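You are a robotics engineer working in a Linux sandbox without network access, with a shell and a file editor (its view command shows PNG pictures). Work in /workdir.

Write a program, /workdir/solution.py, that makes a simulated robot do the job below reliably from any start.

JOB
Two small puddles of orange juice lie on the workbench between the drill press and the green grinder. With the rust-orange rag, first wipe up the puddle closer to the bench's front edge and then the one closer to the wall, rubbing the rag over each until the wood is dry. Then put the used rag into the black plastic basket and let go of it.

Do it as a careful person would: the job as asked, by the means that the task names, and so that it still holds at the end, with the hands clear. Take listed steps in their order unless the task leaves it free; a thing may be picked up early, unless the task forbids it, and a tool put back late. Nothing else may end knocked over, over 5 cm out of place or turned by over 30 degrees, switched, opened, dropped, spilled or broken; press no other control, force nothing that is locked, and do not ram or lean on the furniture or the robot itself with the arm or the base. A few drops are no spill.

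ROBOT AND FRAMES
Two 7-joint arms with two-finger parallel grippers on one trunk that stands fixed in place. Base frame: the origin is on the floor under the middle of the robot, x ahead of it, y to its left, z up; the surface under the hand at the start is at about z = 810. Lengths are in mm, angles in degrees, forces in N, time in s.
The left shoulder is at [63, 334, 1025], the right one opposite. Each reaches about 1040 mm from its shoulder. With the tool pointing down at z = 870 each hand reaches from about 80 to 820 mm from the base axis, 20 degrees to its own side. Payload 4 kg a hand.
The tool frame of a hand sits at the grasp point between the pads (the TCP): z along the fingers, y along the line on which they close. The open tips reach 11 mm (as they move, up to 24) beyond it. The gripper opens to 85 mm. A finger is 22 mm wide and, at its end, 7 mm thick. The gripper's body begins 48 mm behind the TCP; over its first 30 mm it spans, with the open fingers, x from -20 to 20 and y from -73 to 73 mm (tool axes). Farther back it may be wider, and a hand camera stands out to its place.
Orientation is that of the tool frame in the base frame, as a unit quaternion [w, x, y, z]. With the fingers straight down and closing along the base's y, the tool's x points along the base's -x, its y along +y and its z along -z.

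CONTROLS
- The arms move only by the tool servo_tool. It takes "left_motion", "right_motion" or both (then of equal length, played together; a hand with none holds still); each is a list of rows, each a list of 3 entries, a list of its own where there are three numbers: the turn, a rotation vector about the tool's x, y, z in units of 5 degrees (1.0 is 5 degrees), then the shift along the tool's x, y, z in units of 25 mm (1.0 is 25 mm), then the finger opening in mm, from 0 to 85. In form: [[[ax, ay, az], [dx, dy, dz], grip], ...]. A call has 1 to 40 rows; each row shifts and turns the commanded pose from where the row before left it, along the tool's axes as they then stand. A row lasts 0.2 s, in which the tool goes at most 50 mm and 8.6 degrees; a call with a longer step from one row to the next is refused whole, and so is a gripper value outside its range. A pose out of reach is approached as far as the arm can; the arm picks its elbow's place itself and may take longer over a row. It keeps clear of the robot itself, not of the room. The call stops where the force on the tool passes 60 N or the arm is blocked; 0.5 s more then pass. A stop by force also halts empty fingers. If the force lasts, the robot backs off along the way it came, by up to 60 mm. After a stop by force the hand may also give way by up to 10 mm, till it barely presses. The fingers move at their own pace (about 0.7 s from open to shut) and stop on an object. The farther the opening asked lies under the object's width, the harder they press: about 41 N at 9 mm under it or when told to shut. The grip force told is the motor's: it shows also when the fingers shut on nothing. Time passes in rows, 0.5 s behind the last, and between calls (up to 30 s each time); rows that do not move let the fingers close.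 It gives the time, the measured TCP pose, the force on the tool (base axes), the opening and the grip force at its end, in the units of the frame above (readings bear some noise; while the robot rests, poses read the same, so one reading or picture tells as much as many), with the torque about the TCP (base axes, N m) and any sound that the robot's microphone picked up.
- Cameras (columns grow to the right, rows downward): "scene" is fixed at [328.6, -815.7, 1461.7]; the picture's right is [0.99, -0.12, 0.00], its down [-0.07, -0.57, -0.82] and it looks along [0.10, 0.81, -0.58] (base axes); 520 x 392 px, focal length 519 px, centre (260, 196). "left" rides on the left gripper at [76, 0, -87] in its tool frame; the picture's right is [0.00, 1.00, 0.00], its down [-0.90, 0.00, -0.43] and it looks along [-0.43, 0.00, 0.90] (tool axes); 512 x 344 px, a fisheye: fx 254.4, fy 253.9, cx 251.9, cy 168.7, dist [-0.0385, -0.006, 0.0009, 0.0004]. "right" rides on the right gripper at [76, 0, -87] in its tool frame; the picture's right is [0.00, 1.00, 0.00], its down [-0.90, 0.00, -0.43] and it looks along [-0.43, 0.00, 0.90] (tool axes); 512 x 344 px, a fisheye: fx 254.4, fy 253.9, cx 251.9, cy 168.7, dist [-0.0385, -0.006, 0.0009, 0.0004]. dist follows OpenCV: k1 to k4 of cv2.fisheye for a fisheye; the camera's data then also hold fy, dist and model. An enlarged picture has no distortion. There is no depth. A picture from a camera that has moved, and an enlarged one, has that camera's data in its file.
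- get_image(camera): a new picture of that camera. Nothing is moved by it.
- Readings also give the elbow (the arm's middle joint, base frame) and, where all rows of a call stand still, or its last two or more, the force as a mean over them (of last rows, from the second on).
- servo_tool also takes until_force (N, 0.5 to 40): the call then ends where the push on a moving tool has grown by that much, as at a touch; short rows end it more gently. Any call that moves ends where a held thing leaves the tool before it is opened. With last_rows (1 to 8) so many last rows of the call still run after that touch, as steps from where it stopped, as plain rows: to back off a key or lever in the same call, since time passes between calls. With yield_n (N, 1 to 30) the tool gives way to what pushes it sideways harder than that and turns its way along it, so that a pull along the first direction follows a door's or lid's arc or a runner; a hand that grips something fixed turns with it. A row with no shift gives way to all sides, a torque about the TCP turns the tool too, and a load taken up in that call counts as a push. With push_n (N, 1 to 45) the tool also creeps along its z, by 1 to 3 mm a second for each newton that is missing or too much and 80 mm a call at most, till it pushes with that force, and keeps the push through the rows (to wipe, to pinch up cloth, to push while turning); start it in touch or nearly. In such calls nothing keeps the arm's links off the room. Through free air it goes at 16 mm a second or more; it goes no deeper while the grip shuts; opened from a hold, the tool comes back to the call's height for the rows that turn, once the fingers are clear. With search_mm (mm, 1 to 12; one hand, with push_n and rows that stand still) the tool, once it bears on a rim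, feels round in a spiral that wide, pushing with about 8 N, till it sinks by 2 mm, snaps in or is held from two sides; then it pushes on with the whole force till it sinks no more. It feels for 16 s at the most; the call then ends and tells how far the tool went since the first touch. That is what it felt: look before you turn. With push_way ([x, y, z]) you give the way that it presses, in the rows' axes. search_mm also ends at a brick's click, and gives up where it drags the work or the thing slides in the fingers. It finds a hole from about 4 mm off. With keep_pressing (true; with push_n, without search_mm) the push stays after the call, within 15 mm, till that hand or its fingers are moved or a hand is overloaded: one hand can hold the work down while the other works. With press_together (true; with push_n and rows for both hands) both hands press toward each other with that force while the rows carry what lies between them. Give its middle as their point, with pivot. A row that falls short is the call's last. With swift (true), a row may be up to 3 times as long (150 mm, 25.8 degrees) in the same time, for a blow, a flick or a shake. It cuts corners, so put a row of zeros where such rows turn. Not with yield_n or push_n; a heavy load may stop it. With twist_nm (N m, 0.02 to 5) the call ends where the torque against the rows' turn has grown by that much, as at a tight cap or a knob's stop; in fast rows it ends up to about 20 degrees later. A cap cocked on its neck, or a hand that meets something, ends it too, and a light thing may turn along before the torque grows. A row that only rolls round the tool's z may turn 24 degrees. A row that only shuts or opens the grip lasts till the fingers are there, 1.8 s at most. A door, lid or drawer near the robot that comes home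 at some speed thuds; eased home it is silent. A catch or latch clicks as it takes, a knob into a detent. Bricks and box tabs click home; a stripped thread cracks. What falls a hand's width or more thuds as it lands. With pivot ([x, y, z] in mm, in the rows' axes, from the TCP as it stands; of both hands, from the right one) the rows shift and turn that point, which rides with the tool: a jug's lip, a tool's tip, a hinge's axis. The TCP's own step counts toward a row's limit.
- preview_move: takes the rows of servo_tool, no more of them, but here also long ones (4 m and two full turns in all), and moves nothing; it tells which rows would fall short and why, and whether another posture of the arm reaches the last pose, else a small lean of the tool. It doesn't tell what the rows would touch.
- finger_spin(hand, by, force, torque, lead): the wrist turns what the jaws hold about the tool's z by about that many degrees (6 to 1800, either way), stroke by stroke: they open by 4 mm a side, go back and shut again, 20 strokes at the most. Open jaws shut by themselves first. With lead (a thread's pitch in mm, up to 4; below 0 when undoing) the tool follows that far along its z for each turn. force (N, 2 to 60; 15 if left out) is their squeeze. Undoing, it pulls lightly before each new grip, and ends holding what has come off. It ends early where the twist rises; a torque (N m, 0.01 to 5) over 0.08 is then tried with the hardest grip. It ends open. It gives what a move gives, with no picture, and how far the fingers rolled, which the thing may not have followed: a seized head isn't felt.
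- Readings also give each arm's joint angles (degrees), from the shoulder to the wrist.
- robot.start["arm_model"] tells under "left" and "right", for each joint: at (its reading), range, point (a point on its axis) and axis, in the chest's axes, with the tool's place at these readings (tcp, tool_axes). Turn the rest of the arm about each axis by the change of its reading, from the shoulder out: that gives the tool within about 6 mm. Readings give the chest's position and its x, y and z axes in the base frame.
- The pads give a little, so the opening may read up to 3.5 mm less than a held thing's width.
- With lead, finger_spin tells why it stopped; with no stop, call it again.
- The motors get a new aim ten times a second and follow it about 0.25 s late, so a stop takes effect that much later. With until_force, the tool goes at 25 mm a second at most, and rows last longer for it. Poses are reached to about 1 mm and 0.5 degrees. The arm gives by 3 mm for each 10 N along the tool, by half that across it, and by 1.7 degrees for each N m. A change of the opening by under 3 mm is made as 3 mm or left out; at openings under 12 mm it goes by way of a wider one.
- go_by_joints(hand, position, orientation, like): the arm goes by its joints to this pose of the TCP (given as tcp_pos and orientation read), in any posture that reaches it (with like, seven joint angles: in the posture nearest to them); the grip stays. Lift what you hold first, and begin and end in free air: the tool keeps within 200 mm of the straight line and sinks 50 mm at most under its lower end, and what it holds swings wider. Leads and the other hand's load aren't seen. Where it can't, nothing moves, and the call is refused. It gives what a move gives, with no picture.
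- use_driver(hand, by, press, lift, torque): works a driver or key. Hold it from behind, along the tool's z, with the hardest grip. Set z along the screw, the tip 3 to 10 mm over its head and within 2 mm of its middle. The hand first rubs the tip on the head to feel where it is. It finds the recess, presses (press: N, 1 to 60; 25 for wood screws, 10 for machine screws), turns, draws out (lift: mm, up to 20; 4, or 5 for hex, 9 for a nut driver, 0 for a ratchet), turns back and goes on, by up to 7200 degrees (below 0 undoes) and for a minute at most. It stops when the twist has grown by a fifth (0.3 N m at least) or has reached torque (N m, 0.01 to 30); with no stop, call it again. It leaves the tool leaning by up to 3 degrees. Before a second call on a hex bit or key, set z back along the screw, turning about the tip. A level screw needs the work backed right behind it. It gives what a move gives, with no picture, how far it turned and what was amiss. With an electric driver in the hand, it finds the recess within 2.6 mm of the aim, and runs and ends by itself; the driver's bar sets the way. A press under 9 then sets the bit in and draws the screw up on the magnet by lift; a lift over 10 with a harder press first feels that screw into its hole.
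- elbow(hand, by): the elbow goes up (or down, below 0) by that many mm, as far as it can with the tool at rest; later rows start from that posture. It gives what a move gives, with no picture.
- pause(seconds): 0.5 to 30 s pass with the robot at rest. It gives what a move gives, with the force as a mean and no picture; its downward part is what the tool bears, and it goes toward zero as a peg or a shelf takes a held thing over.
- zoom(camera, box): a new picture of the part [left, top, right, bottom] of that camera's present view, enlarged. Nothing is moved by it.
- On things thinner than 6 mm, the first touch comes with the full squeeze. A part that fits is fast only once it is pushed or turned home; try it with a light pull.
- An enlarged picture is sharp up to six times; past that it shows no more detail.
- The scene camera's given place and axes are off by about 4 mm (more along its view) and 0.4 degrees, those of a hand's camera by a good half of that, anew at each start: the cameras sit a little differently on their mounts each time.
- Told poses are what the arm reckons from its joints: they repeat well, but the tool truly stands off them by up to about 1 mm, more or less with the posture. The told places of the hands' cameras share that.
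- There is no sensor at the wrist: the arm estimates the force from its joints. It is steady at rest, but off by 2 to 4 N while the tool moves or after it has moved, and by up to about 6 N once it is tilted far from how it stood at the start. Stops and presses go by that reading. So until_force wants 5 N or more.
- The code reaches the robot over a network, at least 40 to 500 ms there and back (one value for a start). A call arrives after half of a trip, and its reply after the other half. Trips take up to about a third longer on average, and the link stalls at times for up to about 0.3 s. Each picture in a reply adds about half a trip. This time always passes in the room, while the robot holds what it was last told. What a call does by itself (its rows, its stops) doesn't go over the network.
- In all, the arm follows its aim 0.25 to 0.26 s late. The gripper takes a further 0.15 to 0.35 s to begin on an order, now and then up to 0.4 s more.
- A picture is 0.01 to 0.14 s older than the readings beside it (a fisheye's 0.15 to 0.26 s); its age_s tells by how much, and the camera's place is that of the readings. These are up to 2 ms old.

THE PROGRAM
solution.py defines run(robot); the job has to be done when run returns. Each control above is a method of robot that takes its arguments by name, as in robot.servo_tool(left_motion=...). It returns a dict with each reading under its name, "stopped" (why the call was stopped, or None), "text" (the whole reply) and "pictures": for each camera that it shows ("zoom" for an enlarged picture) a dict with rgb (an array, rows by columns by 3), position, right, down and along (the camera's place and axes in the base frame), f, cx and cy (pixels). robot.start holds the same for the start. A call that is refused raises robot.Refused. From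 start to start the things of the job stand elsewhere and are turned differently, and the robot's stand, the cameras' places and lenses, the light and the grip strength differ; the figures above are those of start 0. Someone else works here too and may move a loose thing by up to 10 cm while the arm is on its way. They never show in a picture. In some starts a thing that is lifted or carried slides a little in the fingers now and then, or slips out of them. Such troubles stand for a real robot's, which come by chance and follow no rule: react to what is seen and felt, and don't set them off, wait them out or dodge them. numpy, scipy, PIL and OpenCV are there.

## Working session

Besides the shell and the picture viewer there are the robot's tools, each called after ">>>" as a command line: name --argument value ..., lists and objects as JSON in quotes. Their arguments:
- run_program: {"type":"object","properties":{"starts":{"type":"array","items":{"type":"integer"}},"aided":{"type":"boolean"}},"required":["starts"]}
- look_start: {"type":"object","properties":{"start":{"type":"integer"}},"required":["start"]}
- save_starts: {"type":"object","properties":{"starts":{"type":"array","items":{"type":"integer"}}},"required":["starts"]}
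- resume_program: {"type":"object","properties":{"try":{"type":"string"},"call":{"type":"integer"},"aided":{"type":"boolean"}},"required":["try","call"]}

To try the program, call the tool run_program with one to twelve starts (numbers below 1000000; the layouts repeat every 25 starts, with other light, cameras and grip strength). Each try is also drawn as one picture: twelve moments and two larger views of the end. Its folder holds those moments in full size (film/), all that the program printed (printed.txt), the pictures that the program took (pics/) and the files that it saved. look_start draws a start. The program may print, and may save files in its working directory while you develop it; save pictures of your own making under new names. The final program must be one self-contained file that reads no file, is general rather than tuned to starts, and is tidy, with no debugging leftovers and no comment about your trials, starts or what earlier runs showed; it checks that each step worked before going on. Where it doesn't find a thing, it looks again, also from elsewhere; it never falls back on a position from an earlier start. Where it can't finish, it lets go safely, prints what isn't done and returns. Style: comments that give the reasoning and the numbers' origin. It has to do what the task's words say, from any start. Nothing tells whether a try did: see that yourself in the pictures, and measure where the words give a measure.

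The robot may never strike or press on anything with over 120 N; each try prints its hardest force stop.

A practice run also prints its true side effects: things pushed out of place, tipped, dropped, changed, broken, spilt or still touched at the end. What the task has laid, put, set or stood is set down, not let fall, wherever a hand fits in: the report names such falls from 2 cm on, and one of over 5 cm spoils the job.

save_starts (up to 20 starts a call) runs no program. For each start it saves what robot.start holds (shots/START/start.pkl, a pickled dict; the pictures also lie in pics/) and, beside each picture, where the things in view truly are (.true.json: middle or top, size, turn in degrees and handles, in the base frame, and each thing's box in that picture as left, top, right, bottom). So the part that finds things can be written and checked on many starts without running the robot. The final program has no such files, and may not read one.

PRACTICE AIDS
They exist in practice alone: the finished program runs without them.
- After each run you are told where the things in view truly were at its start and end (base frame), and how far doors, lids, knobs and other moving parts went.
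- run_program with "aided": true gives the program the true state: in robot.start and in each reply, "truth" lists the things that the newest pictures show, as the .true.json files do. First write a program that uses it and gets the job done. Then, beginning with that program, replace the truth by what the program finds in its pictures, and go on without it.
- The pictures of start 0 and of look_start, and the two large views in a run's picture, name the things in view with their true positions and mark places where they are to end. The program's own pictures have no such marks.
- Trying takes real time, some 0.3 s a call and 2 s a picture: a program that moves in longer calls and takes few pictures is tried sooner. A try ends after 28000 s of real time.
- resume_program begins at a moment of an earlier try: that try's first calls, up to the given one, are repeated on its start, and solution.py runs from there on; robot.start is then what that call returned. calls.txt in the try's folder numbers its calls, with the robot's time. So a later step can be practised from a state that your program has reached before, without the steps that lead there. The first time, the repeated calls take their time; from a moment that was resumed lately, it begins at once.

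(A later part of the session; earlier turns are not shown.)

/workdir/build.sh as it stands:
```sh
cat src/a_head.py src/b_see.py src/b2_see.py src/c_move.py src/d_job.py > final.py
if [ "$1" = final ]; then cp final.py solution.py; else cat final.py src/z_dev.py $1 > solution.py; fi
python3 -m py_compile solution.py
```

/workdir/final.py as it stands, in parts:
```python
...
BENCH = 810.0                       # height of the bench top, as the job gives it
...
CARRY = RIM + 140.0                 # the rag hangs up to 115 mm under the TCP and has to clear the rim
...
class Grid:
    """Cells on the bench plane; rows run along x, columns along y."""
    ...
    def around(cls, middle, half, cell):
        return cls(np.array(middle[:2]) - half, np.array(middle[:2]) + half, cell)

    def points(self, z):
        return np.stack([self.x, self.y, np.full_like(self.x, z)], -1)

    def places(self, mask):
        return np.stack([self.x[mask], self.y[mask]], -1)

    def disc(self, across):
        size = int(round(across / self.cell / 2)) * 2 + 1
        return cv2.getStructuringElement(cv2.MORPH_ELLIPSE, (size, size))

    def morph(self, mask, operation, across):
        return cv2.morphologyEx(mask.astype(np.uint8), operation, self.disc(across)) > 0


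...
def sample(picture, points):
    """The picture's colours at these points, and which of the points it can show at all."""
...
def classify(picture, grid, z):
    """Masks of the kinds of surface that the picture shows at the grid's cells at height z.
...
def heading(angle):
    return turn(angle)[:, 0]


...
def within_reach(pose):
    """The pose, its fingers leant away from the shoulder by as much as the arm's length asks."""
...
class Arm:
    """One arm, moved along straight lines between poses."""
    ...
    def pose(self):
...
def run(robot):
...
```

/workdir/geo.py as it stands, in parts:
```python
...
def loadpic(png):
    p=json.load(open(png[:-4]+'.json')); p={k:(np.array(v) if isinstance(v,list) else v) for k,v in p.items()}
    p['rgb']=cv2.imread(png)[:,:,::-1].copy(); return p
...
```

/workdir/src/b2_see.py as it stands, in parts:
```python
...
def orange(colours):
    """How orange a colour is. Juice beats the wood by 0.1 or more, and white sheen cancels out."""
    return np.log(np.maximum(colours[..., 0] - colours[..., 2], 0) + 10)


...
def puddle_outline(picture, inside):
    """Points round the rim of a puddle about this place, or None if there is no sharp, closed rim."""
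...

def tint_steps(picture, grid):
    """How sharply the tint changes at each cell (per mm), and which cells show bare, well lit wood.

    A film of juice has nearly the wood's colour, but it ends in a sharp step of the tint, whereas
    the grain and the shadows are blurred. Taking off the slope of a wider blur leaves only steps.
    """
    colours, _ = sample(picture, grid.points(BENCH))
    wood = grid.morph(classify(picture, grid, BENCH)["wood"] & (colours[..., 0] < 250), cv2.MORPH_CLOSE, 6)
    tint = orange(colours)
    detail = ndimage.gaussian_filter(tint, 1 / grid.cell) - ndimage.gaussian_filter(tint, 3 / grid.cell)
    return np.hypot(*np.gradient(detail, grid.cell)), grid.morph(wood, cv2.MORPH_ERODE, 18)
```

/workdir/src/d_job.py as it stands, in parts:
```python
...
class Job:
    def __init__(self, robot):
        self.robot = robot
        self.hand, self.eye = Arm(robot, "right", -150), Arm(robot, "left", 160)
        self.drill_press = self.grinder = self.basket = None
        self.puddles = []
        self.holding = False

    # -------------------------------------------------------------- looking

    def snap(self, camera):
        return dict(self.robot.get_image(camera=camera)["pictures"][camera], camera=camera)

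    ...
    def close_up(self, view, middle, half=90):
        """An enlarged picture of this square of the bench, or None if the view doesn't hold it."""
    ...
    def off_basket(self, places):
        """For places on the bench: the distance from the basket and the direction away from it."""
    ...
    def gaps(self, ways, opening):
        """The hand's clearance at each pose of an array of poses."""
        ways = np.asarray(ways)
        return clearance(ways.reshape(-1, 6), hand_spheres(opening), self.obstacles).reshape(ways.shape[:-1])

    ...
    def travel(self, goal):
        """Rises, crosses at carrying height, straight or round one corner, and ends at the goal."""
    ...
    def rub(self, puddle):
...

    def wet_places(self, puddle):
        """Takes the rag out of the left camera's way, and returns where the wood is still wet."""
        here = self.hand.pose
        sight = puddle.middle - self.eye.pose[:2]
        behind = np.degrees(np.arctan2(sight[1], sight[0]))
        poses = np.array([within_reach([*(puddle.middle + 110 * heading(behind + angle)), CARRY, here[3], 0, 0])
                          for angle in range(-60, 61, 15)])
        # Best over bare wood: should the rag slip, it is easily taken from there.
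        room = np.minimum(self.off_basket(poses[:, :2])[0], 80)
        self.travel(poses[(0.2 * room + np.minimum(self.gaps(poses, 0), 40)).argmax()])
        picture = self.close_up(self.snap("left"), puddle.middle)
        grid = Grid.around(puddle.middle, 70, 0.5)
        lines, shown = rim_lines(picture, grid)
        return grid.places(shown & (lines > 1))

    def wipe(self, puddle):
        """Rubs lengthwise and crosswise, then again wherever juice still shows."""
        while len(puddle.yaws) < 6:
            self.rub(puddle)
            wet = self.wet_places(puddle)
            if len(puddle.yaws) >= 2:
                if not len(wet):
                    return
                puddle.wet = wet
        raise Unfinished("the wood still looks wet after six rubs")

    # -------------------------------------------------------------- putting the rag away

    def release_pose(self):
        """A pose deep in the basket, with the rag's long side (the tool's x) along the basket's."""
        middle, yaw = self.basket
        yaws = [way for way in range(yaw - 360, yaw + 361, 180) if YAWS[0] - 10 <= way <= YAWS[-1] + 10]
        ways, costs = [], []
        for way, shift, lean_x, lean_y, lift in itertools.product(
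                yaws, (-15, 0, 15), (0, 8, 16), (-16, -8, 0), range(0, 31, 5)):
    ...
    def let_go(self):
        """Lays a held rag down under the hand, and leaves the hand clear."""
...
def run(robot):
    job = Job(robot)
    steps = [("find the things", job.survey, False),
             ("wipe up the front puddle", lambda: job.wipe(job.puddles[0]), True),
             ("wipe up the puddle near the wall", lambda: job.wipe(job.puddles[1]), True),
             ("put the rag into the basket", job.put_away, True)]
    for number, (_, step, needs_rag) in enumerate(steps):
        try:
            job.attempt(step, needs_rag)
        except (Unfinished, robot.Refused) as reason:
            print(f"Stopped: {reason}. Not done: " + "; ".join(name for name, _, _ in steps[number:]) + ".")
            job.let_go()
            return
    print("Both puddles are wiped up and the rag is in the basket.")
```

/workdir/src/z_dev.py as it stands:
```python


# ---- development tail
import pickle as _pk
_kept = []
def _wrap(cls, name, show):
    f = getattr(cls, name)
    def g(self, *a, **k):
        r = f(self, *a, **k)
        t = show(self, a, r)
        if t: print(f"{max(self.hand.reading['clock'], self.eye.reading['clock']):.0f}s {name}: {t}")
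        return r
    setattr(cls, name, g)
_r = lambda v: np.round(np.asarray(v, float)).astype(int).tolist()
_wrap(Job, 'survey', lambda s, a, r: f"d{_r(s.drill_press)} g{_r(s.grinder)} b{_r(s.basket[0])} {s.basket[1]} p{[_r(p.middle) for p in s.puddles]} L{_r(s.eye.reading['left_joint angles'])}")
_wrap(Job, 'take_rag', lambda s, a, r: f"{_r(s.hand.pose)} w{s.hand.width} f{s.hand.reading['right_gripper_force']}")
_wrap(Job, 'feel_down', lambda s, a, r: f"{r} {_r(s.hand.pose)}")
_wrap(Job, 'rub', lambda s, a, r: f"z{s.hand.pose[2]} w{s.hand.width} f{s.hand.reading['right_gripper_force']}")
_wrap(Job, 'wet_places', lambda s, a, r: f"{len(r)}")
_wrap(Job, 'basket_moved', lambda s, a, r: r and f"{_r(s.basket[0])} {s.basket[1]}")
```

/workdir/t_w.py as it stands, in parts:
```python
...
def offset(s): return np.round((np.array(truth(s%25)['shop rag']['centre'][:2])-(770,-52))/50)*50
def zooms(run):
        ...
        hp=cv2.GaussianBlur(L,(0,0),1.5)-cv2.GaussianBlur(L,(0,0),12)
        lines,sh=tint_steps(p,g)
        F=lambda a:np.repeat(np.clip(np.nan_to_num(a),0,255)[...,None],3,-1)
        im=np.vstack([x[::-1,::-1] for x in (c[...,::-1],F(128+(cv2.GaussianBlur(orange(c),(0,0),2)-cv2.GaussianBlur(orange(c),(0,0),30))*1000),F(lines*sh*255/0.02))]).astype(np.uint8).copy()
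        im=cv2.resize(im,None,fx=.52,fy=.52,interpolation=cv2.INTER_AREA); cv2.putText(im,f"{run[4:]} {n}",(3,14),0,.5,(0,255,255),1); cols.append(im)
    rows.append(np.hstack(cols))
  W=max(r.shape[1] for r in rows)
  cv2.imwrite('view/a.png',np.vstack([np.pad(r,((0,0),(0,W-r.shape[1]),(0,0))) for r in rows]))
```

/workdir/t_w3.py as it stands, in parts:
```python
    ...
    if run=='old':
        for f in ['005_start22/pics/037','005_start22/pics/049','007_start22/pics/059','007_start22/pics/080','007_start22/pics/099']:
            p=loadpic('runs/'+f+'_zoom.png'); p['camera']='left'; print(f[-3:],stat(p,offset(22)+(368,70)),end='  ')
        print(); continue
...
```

```bash
cd /workdir; cat > t_w2.py <<'E'
from t_w import *
sel=[('010_start3',('036','063')),('010_start20',('063','099')),('009_start12',('049','071')),('009_start18',('060',))]
items=[(f"{run[4:]} {n}",p,c0) for run,ns in sel for i,n,p,c0 in zooms(run) if n in ns]
for f in ['005_start22/pics/049','007_start22/pics/059','007_start22/pics/099']:
    p=loadpic('runs/'+f+'_zoom.png'); p['camera']='left'; items.append((f[:3]+f[-4:],p,offset(22)+(368,70)))
cols=[]
for name,p,c0 in items:
        g=Grid.around(c0,80,0.5); c,sh=sample(p,g.points(810)); st,sh=tint_steps(p,g)
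        bp=lambda a,s1,s2:cv2.GaussianBlur(a,(0,0),s1/.5)-cv2.GaussianBlur(a,(0,0),s2/.5)
        F=lambda a:np.repeat(np.clip(np.nan_to_num(a),0,255)[...,None],3,-1)
        im=np.vstack([x[::-1,::-1] for x in (c[...,::-1],F(128+bp(orange(c),1,15)*1000),F(st*sh*255/.025))]).astype(np.uint8).copy()
        im=cv2.resize(im,None,fx=.6,fy=.6,interpolation=cv2.INTER_AREA); cv2.putText(im,name,(3,14),0,.5,(0,255,255),1); cols.append(im)
cv2.imwrite('view/a.png',np.hstack(cols))
E
python3 t_w2.py
```

```text
(no output)
```

View /workdir/view/a.png

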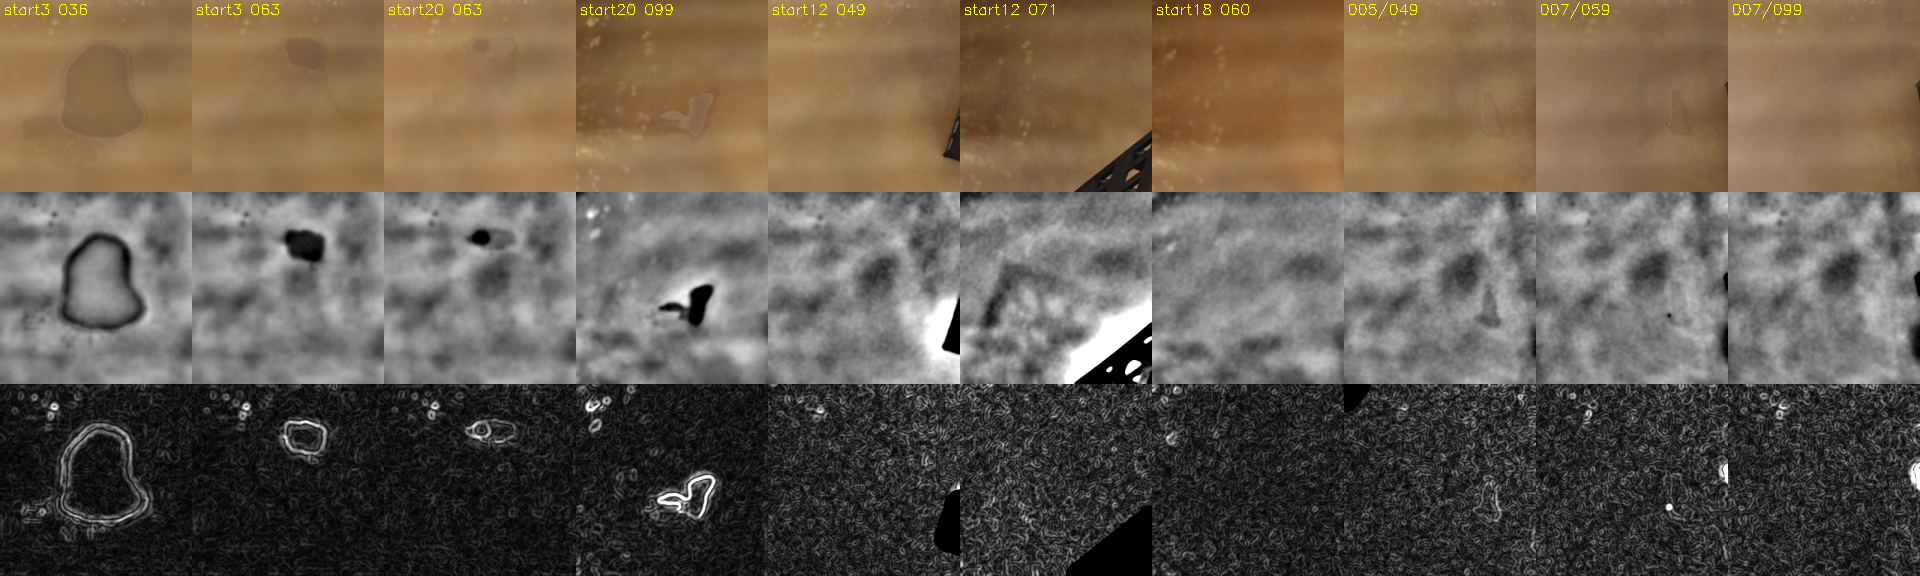

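```bash
cd /workdir; python3 - <<'E'
s=open('src/b2_see.py').read()
s=s[:s.index('def tint_steps')]+'''def sharp_edges(picture, grid):
    """The cells where the tint steps sharply, and those that show bare wood with light to spare.

    A film of juice has nearly the wood's colour, but it ends in a sharp step of the tint, whereas
    the grain and the shadows are blurred. Taking off the slope of a wider blur leaves only steps.
    """
    colours, _ = sample(picture, grid.points(BENCH))
    kinds = classify(picture, grid, BENCH)
    wood = grid.morph(kinds["wood"] & (colours[..., 0] < 250), cv2.MORPH_CLOSE, 6) & ~kinds["black"]
    wood = grid.morph(wood, cv2.MORPH_ERODE, 18)
    tint = orange(colours)
    detail = ndimage.gaussian_filter(tint, 1.2 / grid.cell) - ndimage.gaussian_filter(tint, 3.5 / grid.cell)
    steps = np.hypot(*np.gradient(detail, grid.cell))
    # The faintest film steps by 0.008 a millimetre; the picture's grain stays under 2.5 times its median.
    noise = np.median(steps[wood]) if wood.any() else 0
    return wood & (steps > max(0.007, 2.5 * noise)), wood


def find_juice(before, after, outline):
    """Places where juice is left of the puddle with this outline, or None if the picture can't tell."""
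    grid = Grid.around(outline.mean(0), 80, 0.5)
    puddle = np.zeros(grid.x.shape, np.uint8)
    cv2.fillPoly(puddle, [((outline - grid.low) / grid.cell)[:, ::-1].astype(np.int32)], 1)
    edges, wood = sharp_edges(after, grid)
    if wood[puddle > 0].mean() < 0.8:
        return None
    # Specks that the wood round the puddle had before don't count. The rag smears up to 25 mm outward.
    specks = grid.morph(sharp_edges(before, grid)[0], cv2.MORPH_DILATE, 7) & ~grid.morph(puddle, cv2.MORPH_DILATE, 20)
    labels, _ = ndimage.label(edges & ~specks & grid.morph(puddle, cv2.MORPH_DILATE, 70))
    areas = np.bincount(labels.ravel()) * grid.cell ** 2
    find_juice.best = areas[1:].max(initial=0)
    return grid.places((labels > 0) & (areas[labels] > 35))
'''
open('src/b2_see.py','w').write(s)
s=open('t_w.py').read()
s=s.replace("lines,sh=tint_steps(p,g)","lines,sh=sharp_edges(p,g); lines=lines*0.017+0.003")
open('t_w.py','w').write(s)
E
sh build.sh; cat > t_w3.py <<'E'
from t_w import *
def stat(b,p,ol):
    r=find_juice(b,p,ol)
    return 'unseen' if r is None else f'{find_juice.best:.0f}'
for run in sys.argv[1:]:
    if run=='old':
        b=loadpic('runs/005_start22/pics/023_zoom.png'); b['camera']='left'; ol=puddle_outline(b,offset(22)+(368,70))
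        for f in ['005_start22/pics/037','005_start22/pics/049','007_start22/pics/059','007_start22/pics/080','007_start22/pics/099']:
            p=loadpic('runs/'+f+'_zoom.png'); p['camera']='left'; print(f[-3:],stat(b,p,ol),end='  ')
        print(); continue
    out=[]; last=None
    for i,n,p,c0 in zooms(run):
        if i!=last:
            b=p; ol=puddle_outline(p,c0); last=i; out.append('|')
            if ol is None: out.append('no outline'); ol=c0+40*np.array([heading(a) for a in range(0,360,5)])
        out.append(f'{n}:{stat(b,p,ol)}')
    print(run,' '.join(out))
E
python3 t_w3.py old 010_start3 010_start20 009_start12 009_start18
```

```text
037 642  049 71  059 58  080 13  099 7  
010_start3 | 008:2627 036:914 045:1326 054:476 063:491 | 010:2891 072:2448 081:2120 090:1077 099:1021
010_start20 | 010:2743 036:674 045:831 054:722 063:206 | 008:3111 072:2820 081:2237 090:1238 099:950
009_start12 | 010:1818 038:12 049:15 | 008:2578 060:28 071:15
009_start18 | 008:2665 038:10 049:21 | 010:2599 060:61 071:42
```

```bash
cd /workdir; python3 - <<'E'
s=open('src/b2_see.py').read()
s=s[:s.index('def sharp_edges')]+'''def find_juice(picture, outline):
    """Places where juice is left of the puddle with this outline, or None if the picture can't tell.

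    A film of juice has nearly the wood's colour, but it ends in a sharp step of the tint, whereas
    the grain and the shadows are blurred. Taking off the slope of a wider blur leaves only steps.
    """
    grid = Grid.around(outline.mean(0), 85, 0.5)
    puddle = np.zeros(grid.x.shape, np.uint8)
    cv2.fillPoly(puddle, [((outline - grid.low) / grid.cell)[:, ::-1].astype(np.int32)], 1)
    colours, _ = sample(picture, grid.points(BENCH))
    kinds = classify(picture, grid, BENCH)
    wood = grid.morph(kinds["wood"] & (colours[..., 0] < 250), cv2.MORPH_CLOSE, 6) & ~kinds["black"]
    wood = grid.morph(wood, cv2.MORPH_ERODE, 18)
    if wood[puddle > 0].mean() < 0.8:
        return None

    tint = orange(colours)
    detail = ndimage.gaussian_filter(tint, 1.2 / grid.cell) - ndimage.gaussian_filter(tint, 3.5 / grid.cell)
    steps = np.hypot(*np.gradient(detail, grid.cell))
    # The faintest film steps by 0.008 a millimetre; the picture's noise stays under 2.5 times its median.
    edges = wood & (steps > max(0.007, 2.5 * np.median(steps[wood])))
    # The wood has pale specks, under 8 mm across. The rag smears juice up to 35 mm past the old rim.
    light = ndimage.gaussian_filter(np.log(colours[..., 1] + 6), 1 / grid.cell)
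    specks = cv2.morphologyEx(light, cv2.MORPH_TOPHAT, grid.disc(8)) > 0.05
    edges &= ~grid.morph(specks, cv2.MORPH_DILATE, 7) & grid.morph(puddle, cv2.MORPH_DILATE, 70)
    labels, _ = ndimage.label(edges)
    areas = np.bincount(labels.ravel()) * grid.cell ** 2
    find_juice.best = areas[1:].max(initial=0); find_juice.edges = edges
    return grid.places(edges & (areas[labels] > 35))
'''
open('src/b2_see.py','w').write(s)
s=open('t_w3.py').read()
s=s.replace("find_juice(b,p,ol)","find_juice(p,ol)")
open('t_w3.py','w').write(s)
E
sh build.sh; python3 t_w3.py old 010_start3 010_start20 009_start12 009_start18
```

```text
037 381  049 82  059 17  080 10  099 14  
010_start3 | 008:2126 036:914 045:400 054:286 063:452 | 010:2366 072:2296 081:1630 090:212 099:337
010_start20 | 010:2458 036:953 045:191 054:553 063:180 | 008:2740 072:2268 081:966 090:128 099:128
009_start12 | 010:1810 038:18 049:43 | 008:1764 060:13 071:12
009_start18 | 008:2159 038:6 049:21 | 010:2263 060:8 071:7
```

```bash
cd /workdir; python3 - <<'E'
s=open('src/b2_see.py').read()
s=s.replace("    find_juice.best = areas[1:].max(initial=0); find_juice.edges = edges\n","    # Noise makes patches of up to 40 mm^2; the edge of a film as small as a coin, 80 or more.\n")
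s=s.replace("areas[labels] > 35","areas[labels] > 50")
open('src/b2_see.py','w').write(s)
s=open('src/d_job.py').read()
a=s.index('    def wet_places'); b=s.index('    # -------------------------------------------------------------- putting')
s=s[:a]+'''    def wet_places(self, puddle):
        """Where the wood is still wet, or None if no camera can tell."""
        # The rag waits behind the puddle, as the left camera sees it, and best over bare wood:
        # should it slip, it is easily taken from there.
        sight = puddle.middle - self.eye.pose[:2]
        behind = np.degrees(np.arctan2(sight[1], sight[0]))
        poses = np.array([within_reach([*(puddle.middle + 110 * heading(behind + angle)), CARRY, puddle.yaws[-1], 0, 0])
                          for angle in range(-60, 61, 15)])
        room = np.minimum(self.off_basket(poses[:, :2])[0], 80)
        self.travel(poses[(0.2 * room + np.minimum(self.gaps(poses, 0), 40)).argmax()])
        for camera in ("left", "scene"):
            picture = self.close_up(self.snap(camera), puddle.middle)
            wet = picture and find_juice(picture, puddle.outline)
            if wet is not None:
                return wet
        return None

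    def wipe(self, puddle):
        """Rubs lengthwise and crosswise, then again wherever juice still shows, six times in all at most."""
        while len(puddle.yaws) < 6:
            self.rub(puddle)
            if len(puddle.yaws) < 2:
                continue
            wet = self.wet_places(puddle)
            if wet is None and len(puddle.yaws) > 2:
                # One rub takes nearly all the juice, so three leave a good margin.
                print("No camera shows whether the wood is dry; it has had three rubs.")
                return
            if wet is not None and not len(wet):
                return
            puddle.wet = puddle.outline if wet is None else wet
        self.undone.append(f"the wood at {puddle.middle.round()} still looks wet")

'''+s[b:]
s=s.replace("        self.holding = False\n\n    # ----","        self.holding = False\n        self.undone = []\n\n    # ----",1)
s=s.replace('''            print(f"Stopped: {reason}. Not done: " + "; ".join(name for name, _, _ in steps[number:]) + ".")
            job.let_go()
            return
    print("Both puddles are wiped up and the rag is in the basket.")
''','''            print("Stopped:", reason)
            job.undone += [name for name, _, _ in steps[number:]]
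            job.let_go()
            break
    print("Not done: " + "; ".join(job.undone) if job.undone else "The wood is dry and the rag is in the basket.")
''')
open('src/d_job.py','w').write(s)
s=open('src/z_dev.py').read()
s=s.replace('''_wrap(Job, 'feel_down', lambda s, a, r: f"{r} {_r(s.hand.pose)}")\n''','')
s=s.replace('''_wrap(Job, 'rub', lambda s, a, r: f"z{s.hand.pose[2]} w{s.hand.width} f{s.hand.reading['right_gripper_force']}")\n''','')
s=s.replace('''f"{len(r)}")''','''f"{None if r is None else len(r)}")''')
s=s.replace(''' L{_r(s.eye.reading['left_joint angles'])}''','')
s+='''_log = open('moves.txt', 'w')
_play = Arm.play
def _p(self, rows, **o):
    r = _play(self, rows, **o); q = self.reading; n = self.side
    print(q['clock'], n, len(rows), list(o), _r(self.pose), 'w', self.width, q[n + '_gripper_force'], 'F', _r(q[n + '_wrist_force']), 'j', _r(q[n + '_joint angles']), 'el', _r(q[n + '_elbow']), r or '', q.get('sound') or '', file=_log, flush=True)
    return r
Arm.play = _p
'''
open('src/z_dev.py','w').write(s)
s=open('t_w.py').read()
s=s.replace("lines,sh=sharp_edges(p,g); lines=lines*0.017+0.003","")
s=s.replace(",F(lines*sh*255/0.02))","),F(128+hp*2000))".replace("),F",",F",1))
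open('t_w.py','w').write(s)
E
sh build.sh; python3 t_w.py 009_start12 && python3 t_plan.py 12
```

```text
12 [50, 0] pinch [761, -56, 834, 15, 19, 5] rubs [[-15, 0, 0], [-105, 0, 0], [-90, 0, 0], [-15, 0, 0]] [16, 4, 11, -3] rel [0, 0, 854, 72, 0, 0] gap [10, 111] j7 [-157, 146] j6 93 88s
```

>>> run_program --starts '[31,39,42,47,49,40]'

```text
start 31: the program ran to its end; ended at 119 s after 73 calls; force stops 0; side effects: none; picture: runs/011_start31/film.png
truly, at the start (base frame, mm): shop rag middle [770.0, -2.0, 811.0], its own corners [[871.0, -51.0, 811.0], [869.0, -51.0, 813.0], [671.0, -46.0, 812.0], [671.0, -49.0, 811.0]], 52% lying open; plastic basket middle [448.0, -135.0, 855.0], turned -179.0 degrees; drill press guard middle [456.0, 280.0, 1300.0], turned to 85.0 degrees (shut 0.0, open 85.0); drill press chuck middle [590.0, 280.0, 1207.0], turned to 0.0 degrees (shut 0.0, open 360.0); wire wheel middle [490.0, -275.0, 970.0], turned to 0.0 degrees (shut 0.0, open 360.0); drill press quill middle [590.0, 280.0, 1307.0], slid to -0.0 (shut 0.0, open 70.0); drill press feed lever middle [640.0, 176.0, 1370.0], turned to -0.0 degrees (shut 0.0, open 120.0); bench grinder switch middle [400.0, -410.0, 853.0], turned to -0.0 degrees (shut 0.0, open 50.0); aluminium spacer middle [380.0, 290.0, 820.0], turned -90.0 degrees
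truly, at the end (base frame, mm): shop rag middle [443.0, -149.0, 828.0], its own corners [[461.0, -123.0, 815.0], [424.0, -183.0, 815.0], [369.0, -147.0, 815.0], [383.0, -158.0, 815.0]], 18% lying open; plastic basket middle [448.0, -135.0, 855.0], turned -179.0 degrees; wire wheel middle [490.0, -275.0, 970.0], turned to 0.0 degrees (shut 0.0, open 360.0); drill press guard middle [456.0, 280.0, 1300.0], turned to 85.0 degrees (shut 0.0, open 85.0); drill press chuck middle [590.0, 280.0, 1207.0], turned to 0.0 degrees (shut 0.0, open 360.0); drill press quill middle [590.0, 280.0, 1307.0], slid to -0.0 (shut 0.0, open 70.0); aluminium spacer middle [380.0, 290.0, 820.0], turned -90.0 degrees; pine cleat middle [380.0, 400.0, 820.0], turned -90.0 degrees; angle bracket middle [750.0, -200.0, 835.0], turned -90.0 degrees
truly, parts that move: drill press guard turns from 0 (shut) to 85 (open) degrees: 85 at the start, 85 to 85 on the way, 85 at the end; drill press chuck turns from 0 (shut) to 360 (open) degrees: 0 at the start, 0 to 0 on the way, 0 at the end; wire wheel turns from 0 (shut) to 360 (open) degrees: 0 at the start, 0 to 0 on the way, 0 at the end; drill press quill slides from 0 (shut) to 70 (open) mm: -0 at the start, -0 to -0 on the way, -0 at the end; drill press feed lever turns from 0 (shut) to 120 (open) degrees: -0 at the start, -0 to -0 on the way, -0 at the end; bench grinder switch turns from 0 (shut) to 50 (open) degrees: -0 at the start, -0 to -0 on the way, -0 at the end; buffing wheel turns from 0 (shut) to 360 (open) degrees: 0 at the start, 0 to 0 on the way, 0 at the end
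10s survey: d[508, 176] g[520, -247] b[446, -144] 0 p[[374, 116], [553, -2]]
32s take_rag: [720, -25, 978, 30, 12, 8] w3.5 f8.5
36s basket_moved: [444, -134] 6
Again: the basket was moved
68s wet_places: 0
104s wet_places: 0
The wood is dry and the rag is in the basket.

start 39: the program ran to its end; ended at 133 s after 72 calls; force stops 0; side effects: none; picture: runs/011_start39/film.png
truly, at the start (base frame, mm): shop rag middle [870.0, 48.0, 811.0], its own corners [[971.0, -1.0, 811.0], [969.0, -1.0, 813.0], [771.0, 4.0, 812.0], [771.0, 1.0, 811.0]], 52% lying open; plastic basket middle [415.0, -13.0, 855.0], turned -102.0 degrees; wire wheel middle [590.0, -225.0, 970.0], turned to 0.0 degrees (shut 0.0, open 360.0); drill press chuck middle [690.0, 330.0, 1207.0], turned to 0.0 degrees (shut 0.0, open 360.0); drill press quill middle [690.0, 330.0, 1307.0], slid to -0.0 (shut 0.0, open 70.0); bench grinder switch middle [500.0, -360.0, 853.0], turned to -0.0 degrees (shut 0.0, open 50.0); aluminium spacer middle [480.0, 340.0, 820.0], turned -90.0 degrees
truly, at the end (base frame, mm): shop rag middle [413.0, -14.0, 826.0], its own corners [[439.0, -26.0, 815.0], [457.0, -21.0, 815.0], [442.0, -68.0, 815.0], [408.0, -65.0, 815.0]], 19% lying open; plastic basket middle [415.0, -13.0, 855.0], turned -103.0 degrees; drill press guard middle [556.0, 330.0, 1300.0], turned to 85.0 degrees (shut 0.0, open 85.0); wire wheel middle [590.0, -225.0, 970.0], turned to 0.0 degrees (shut 0.0, open 360.0); drill press chuck middle [690.0, 330.0, 1207.0], turned to 0.0 degrees (shut 0.0, open 360.0); drill press quill middle [690.0, 330.0, 1307.0], slid to -0.0 (shut 0.0, open 70.0); aluminium spacer middle [480.0, 340.0, 820.0], turned -90.0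 degrees; pine cleat middle [480.0, 450.0, 820.0], turned -90.0 degrees; bench grinder switch middle [500.0, -360.0, 853.0], turned to -0.0 degrees (shut 0.0, open 50.0)
truly, parts that move: wire wheel turns from 0 (shut) to 360 (open) degrees: 0 at the start, 0 to 0 on the way, 0 at the end; drill press chuck turns from 0 (shut) to 360 (open) degrees: 0 at the start, 0 to 0 on the way, 0 at the end; drill press quill slides from 0 (shut) to 70 (open) mm: -0 at the start, -0 to -0 on the way, -0 at the end; bench grinder switch turns from 0 (shut) to 50 (open) degrees: -0 at the start, -0 to -0 on the way, -0 at the end; drill press feed lever turns from 0 (shut) to 120 (open) degrees: -0 at the start, -0 to -0 on the way, -0 at the end; drill press guard turns from 0 (shut) to 85 (open) degrees: 85 at the start, 85 to 85 on the way, 85 at the end
10s survey: d[608, 232] g[619, -196] b[416, -12] 78 p[[474, 166], [656, 52]]
40s take_rag: [774, 2, 974, 30, 30, 17] w3.2 f4.9
79s wet_places: 0
114s wet_places: 0
The wood is dry and the rag is in the basket.

start 42: the program ran to its end; ended at 123 s after 68 calls; force stops 0; side effects: none; picture: runs/011_start42/film.png
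truly, at the start (base frame, mm): shop rag middle [820.0, -2.0, 811.0], its own corners [[921.0, -51.0, 811.0], [919.0, -51.0, 813.0], [721.0, -46.0, 812.0], [721.0, -49.0, 811.0]], 52% lying open; plastic basket middle [402.0, -112.0, 855.0], turned 146.0 degrees; drill press guard middle [506.0, 280.0, 1300.0], turned to 85.0 degrees (shut 0.0, open 85.0); wire wheel middle [540.0, -275.0, 970.0], turned to 0.0 degrees (shut 0.0, open 360.0); drill press chuck middle [640.0, 280.0, 1207.0], turned to 0.0 degrees (shut 0.0, open 360.0); drill press quill middle [640.0, 280.0, 1307.0], slid to -0.0 (shut 0.0, open 70.0); bench grinder switch middle [450.0, -410.0, 853.0], turned to -0.0 degrees (shut 0.0, open 50.0); drill press feed lever middle [690.0, 176.0, 1370.0], turned to -0.0 degrees (shut 0.0, open 120.0); aluminium spacer middle [430.0, 290.0, 820.0], turned -90.0 degrees; buffing wheel middle [540.0, -585.0, 970.0], turned to 0.0 degrees (shut 0.0, open 360.0)
truly, at the end (base frame, mm): shop rag middle [396.0, -109.0, 826.0], its own corners [[410.0, -114.0, 815.0], [406.0, -147.0, 817.0], [337.0, -50.0, 815.0], [326.0, -75.0, 816.0]], 20% lying open; plastic basket middle [402.0, -112.0, 855.0], turned 146.0 degrees; wire wheel middle [540.0, -275.0, 970.0], turned to 0.0 degrees (shut 0.0, open 360.0); drill press guard middle [506.0, 280.0, 1300.0], turned to 85.0 degrees (shut 0.0, open 85.0); drill press chuck middle [640.0, 280.0, 1207.0], turned to 0.0 degrees (shut 0.0, open 360.0); drill press quill middle [640.0, 280.0, 1307.0], slid to -0.0 (shut 0.0, open 70.0); aluminium spacer middle [430.0, 290.0, 820.0], turned -90.0 degrees; bench grinder switch middle [450.0, -410.0, 853.0], turned to -0.0 degrees (shut 0.0, open 50.0); pine cleat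 middle [430.0, 400.0, 820.0], turned -90.0 degrees
truly, parts that move: drill press guard turns from 0 (shut) to 85 (open) degrees: 85 at the start, 85 to 85 on the way, 85 at the end; wire wheel turns from 0 (shut) to 360 (open) degrees: 0 at the start, 0 to 0 on the way, 0 at the end; drill press chuck turns from 0 (shut) to 360 (open) degrees: 0 at the start, 0 to 0 on the way, 0 at the end; drill press quill slides from 0 (shut) to 70 (open) mm: -0 at the start, -0 to -0 on the way, -0 at the end; bench grinder switch turns from 0 (shut) to 50 (open) degrees: -0 at the start, -0 to -0 on the way, -0 at the end; drill press feed lever turns from 0 (shut) to 120 (open) degrees: -0 at the start, -0 to -0 on the way, -0 at the end; buffing wheel turns from 0 (shut) to 360 (open) degrees: 0 at the start, 0 to 0 on the way, 0 at the end
10s survey: d[544, 176] g[567, -247] b[398, -108] 146 p[[421, 120], [599, 4]]
35s take_rag: [743, -38, 976, 30, 21, 12] w4.8 f3.8
71s wet_places: 0
105s wet_places: 0
The wood is dry and the rag is in the basket.

start 47: the program ran to its end; ended at 120 s after 68 calls; force stops 0; side effects: none; picture: runs/011_start47/film.png
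truly, at the start (base frame, mm): shop rag middle [820.0, 48.0, 811.0], its own corners [[921.0, -1.0, 811.0], [919.0, -1.0, 813.0], [721.0, 4.0, 812.0], [721.0, 1.0, 811.0]], 52% lying open; plastic basket middle [372.0, -14.0, 855.0], turned 99.0 degrees; drill press guard middle [506.0, 330.0, 1300.0], turned to 85.0 degrees (shut 0.0, open 85.0); wire wheel middle [540.0, -225.0, 970.0], turned to 0.0 degrees (shut 0.0, open 360.0); drill press chuck middle [640.0, 330.0, 1207.0], turned to 0.0 degrees (shut 0.0, open 360.0); drill press quill middle [640.0, 330.0, 1307.0], slid to -0.0 (shut 0.0, open 70.0); drill press feed lever middle [690.0, 226.0, 1370.0], turned to -0.0 degrees (shut 0.0, open 120.0); aluminium spacer middle [430.0, 340.0, 820.0], turned -90.0 degrees
truly, at the end (base frame, mm): shop rag middle [378.0, -15.0, 826.0], its own corners [[371.0, 6.0, 815.0], [430.0, -8.0, 816.0], [404.0, -60.0, 815.0], [404.0, -51.0, 818.0]], 24% lying open; plastic basket middle [372.0, -14.0, 855.0], turned 99.0 degrees; drill press guard middle [506.0, 330.0, 1300.0], turned to 85.0 degrees (shut 0.0, open 85.0); wire wheel middle [540.0, -225.0, 970.0], turned to 0.0 degrees (shut 0.0, open 360.0); drill press chuck middle [640.0, 330.0, 1207.0], turned to 0.0 degrees (shut 0.0, open 360.0); drill press quill middle [640.0, 330.0, 1307.0], slid to -0.0 (shut 0.0, open 70.0); aluminium spacer middle [430.0, 340.0, 820.0], turned -90.0 degrees; pine cleat middle [430.0, 450.0, 820.0], turned -90.0 degrees; bench grinder switch middle [450.0, -360.0, 853.0], turned to -0.0 degrees (shut 0.0, open 50.0)
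truly, parts that move: drill press guard turns from 0 (shut) to 85 (open) degrees: 85 at the start, 85 to 85 on the way, 85 at the end; wire wheel turns from 0 (shut) to 360 (open) degrees: 0 at the start, 0 to 0 on the way, 0 at the end; drill press chuck turns from 0 (shut) to 360 (open) degrees: 0 at the start, 0 to 0 on the way, 0 at the end; drill press quill slides from 0 (shut) to 70 (open) mm: -0 at the start, -0 to -0 on the way, -0 at the end; drill press feed lever turns from 0 (shut) to 120 (open) degrees: -0 at the start, -0 to -0 on the way, -0 at the end; bench grinder switch turns from 0 (shut) to 50 (open) degrees: -0 at the start, -0 to -0 on the way, -0 at the end
9s survey: d[556, 236] g[570, -193] b[372, -14] 100 p[[423, 165], [603, 55]]
33s take_rag: [733, 9, 970, 30, 25, 14] w4.0 f10.1
70s wet_places: 0
104s wet_places: 0
The wood is dry and the rag is in the basket.

start 49: the program ran to its end; ended at 66 s after 68 calls; force stops 0; side effects: rag was laid on the spill, not wiped over it; picture: runs/011_start49/film.png
truly, at the start (base frame, mm): shop rag middle [770.0, -52.0, 811.0], its own corners [[871.0, -101.0, 811.0], [869.0, -101.0, 813.0], [671.0, -96.0, 812.0], [671.0, -99.0, 811.0]], 52% lying open; plastic basket middle [382.0, -137.0, 855.0], turned -79.0 degrees; wire wheel middle [490.0, -325.0, 970.0], turned to 0.0 degrees (shut 0.0, open 360.0); drill press chuck middle [590.0, 230.0, 1207.0], turned to 0.0 degrees (shut 0.0, open 360.0); drill press quill middle [590.0, 230.0, 1307.0], slid to -0.0 (shut 0.0, open 70.0); drill press feed lever middle [640.0, 126.0, 1370.0], turned to -0.0 degrees (shut 0.0, open 120.0); bench grinder switch middle [400.0, -460.0, 853.0], turned to -0.0 degrees (shut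 0.0, open 50.0); aluminium spacer middle [380.0, 240.0, 820.0], turned -90.0 degrees; angle bracket middle [690.0, -250.0, 835.0], turned -90.0 degrees; pine cleat middle [380.0, 350.0, 820.0], turned -90.0 degrees; buffing wheel middle [490.0, -635.0, 970.0], turned to 0.0 degrees (shut 0.0, open 360.0)
truly, at the end (base frame, mm): shop rag middle [328.0, 77.0, 822.0], its own corners [[386.0, 30.0, 811.0], [390.0, 32.0, 813.0], [243.0, 71.0, 811.0], [263.0, 65.0, 812.0]], 29% lying open; plastic basket middle [382.0, -137.0, 855.0], turned -79.0 degrees; drill press guard middle [456.0, 230.0, 1300.0], turned to 85.0 degrees (shut 0.0, open 85.0); aluminium spacer middle [380.0, 240.0, 820.0], turned -90.0 degrees; drill press chuck middle [590.0, 230.0, 1207.0], turned to 0.0 degrees (shut 0.0, open 360.0); pine cleat middle [380.0, 350.0, 820.0], turned -90.0 degrees; drill press quill middle [590.0, 230.0, 1307.0], slid to -0.0 (shut 0.0, open 70.0); wire wheel middle [490.0, -325.0, 970.0], turned to 0.0 degrees (shut 0.0, open 360.0)
truly, parts that move: wire wheel turns from 0 (shut) to 360 (open) degrees: 0 at the start, 0 to 0 on the way, 0 at the end; drill press chuck turns from 0 (shut) to 360 (open) degrees: 0 at the start, 0 to 0 on the way, 0 at the end; drill press quill slides from 0 (shut) to 70 (open) mm: -0 at the start, -0 to -0 on the way, -0 at the end; drill press feed lever turns from 0 (shut) to 120 (open) degrees: -0 at the start, -0 to -0 on the way, -0 at the end; bench grinder switch turns from 0 (shut) to 50 (open) degrees: -0 at the start, -0 to -0 on the way, -0 at the end; buffing wheel turns from 0 (shut) to 360 (open) degrees: 0 at the start, 0 to 0 on the way, 0 at the end; drill press guard turns from 0 (shut) to 85 (open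) degrees: 85 at the start, 85 to 85 on the way, 85 at the end
10s survey: d[500, 128] g[517, -302] b[380, -140] 102 p[[373, 67], [553, -51]]
30s take_rag: [716, -61, 976, 15, 14, 4] w3.2 f32.9
Again: the basket is out of sight
Again: the basket is out of sight
Again: the basket is out of sight
Again: the basket is out of sight
Again: the basket is out of sight
Again: the basket is out of sight
Again: the basket is out of sight
Again: the basket is out of sight
Stopped: the basket is out of sight
Not done: wipe up the front puddle; wipe up the puddle near the wall; put the rag into the basket

start 40: the program ran to its end; ended at 65 s after 68 calls; force stops 0; side effects: rag was laid on the spill, not wiped over it; picture: runs/011_start40/film.png
truly, at the start (base frame, mm): shop rag middle [820.0, -2.0, 811.0], its own corners [[921.0, -51.0, 811.0], [919.0, -51.0, 813.0], [721.0, -46.0, 812.0], [721.0, -49.0, 811.0]], 52% lying open; plastic basket middle [387.0, -238.0, 855.0], turned 6.0 degrees; drill press guard middle [506.0, 280.0, 1300.0], turned to 85.0 degrees (shut 0.0, open 85.0); wire wheel middle [540.0, -275.0, 970.0], turned to 0.0 degrees (shut 0.0, open 360.0); drill press chuck middle [640.0, 280.0, 1207.0], turned to 0.0 degrees (shut 0.0, open 360.0); drill press quill middle [640.0, 280.0, 1307.0], slid to -0.0 (shut 0.0, open 70.0); drill press feed lever middle [690.0, 176.0, 1370.0], turned to -0.0 degrees (shut 0.0, open 120.0); aluminium spacer middle [430.0, 290.0, 820.0], turned -90.0 degrees; bench grinder switch middle [450.0, -410.0, 853.0], turned to -0.0 degrees (shut 0.0, open 50.0)
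truly, at the end (base frame, mm): shop rag middle [393.0, 91.0, 822.0], its own corners [[424.0, 69.0, 811.0], [435.0, 67.0, 813.0], [324.0, 31.0, 811.0], [361.0, 40.0, 811.0]], 26% lying open; plastic basket middle [387.0, -238.0, 855.0], turned 6.0 degrees; drill press guard middle [506.0, 280.0, 1300.0], turned to 85.0 degrees (shut 0.0, open 85.0); aluminium spacer middle [430.0, 290.0, 820.0], turned -90.0 degrees; drill press chuck middle [640.0, 280.0, 1207.0], turned to 0.0 degrees (shut 0.0, open 360.0); drill press quill middle [640.0, 280.0, 1307.0], slid to -0.0 (shut 0.0, open 70.0); pine cleat middle [430.0, 400.0, 820.0], turned -90.0 degrees; wire wheel middle [540.0, -275.0, 970.0], turned to 0.0 degrees (shut 0.0, open 360.0)
truly, parts that move: drill press guard turns from 0 (shut) to 85 (open) degrees: 85 at the start, 85 to 85 on the way, 85 at the end; wire wheel turns from 0 (shut) to 360 (open) degrees: 0 at the start, 0 to 0 on the way, 0 at the end; drill press chuck turns from 0 (shut) to 360 (open) degrees: 0 at the start, 0 to 0 on the way, 0 at the end; drill press quill slides from 0 (shut) to 70 (open) mm: -0 at the start, -0 to -0 on the way, -0 at the end; drill press feed lever turns from 0 (shut) to 120 (open) degrees: -0 at the start, -0 to -0 on the way, -0 at the end; bench grinder switch turns from 0 (shut) to 50 (open) degrees: -0 at the start, -0 to -0 on the way, -0 at the end
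10s survey: d[556, 184] g[568, -249] b[386, -240] 6 p[[425, 118], [604, 3]]
32s take_rag: [746, -32, 974, 30, 21, 12] w3.5 f7.1
Again: the basket is out of sight
Again: the basket is out of sight
Again: the basket is out of sight
Again: the basket is out of sight
Again: the basket is out of sight
Again: the basket is out of sight
Again: the basket is out of sight
Again: the basket is out of sight
Stopped: the basket is out of sight
Not done: wipe up the front puddle; wipe up the puddle near the wall; put the rag into the basket
```

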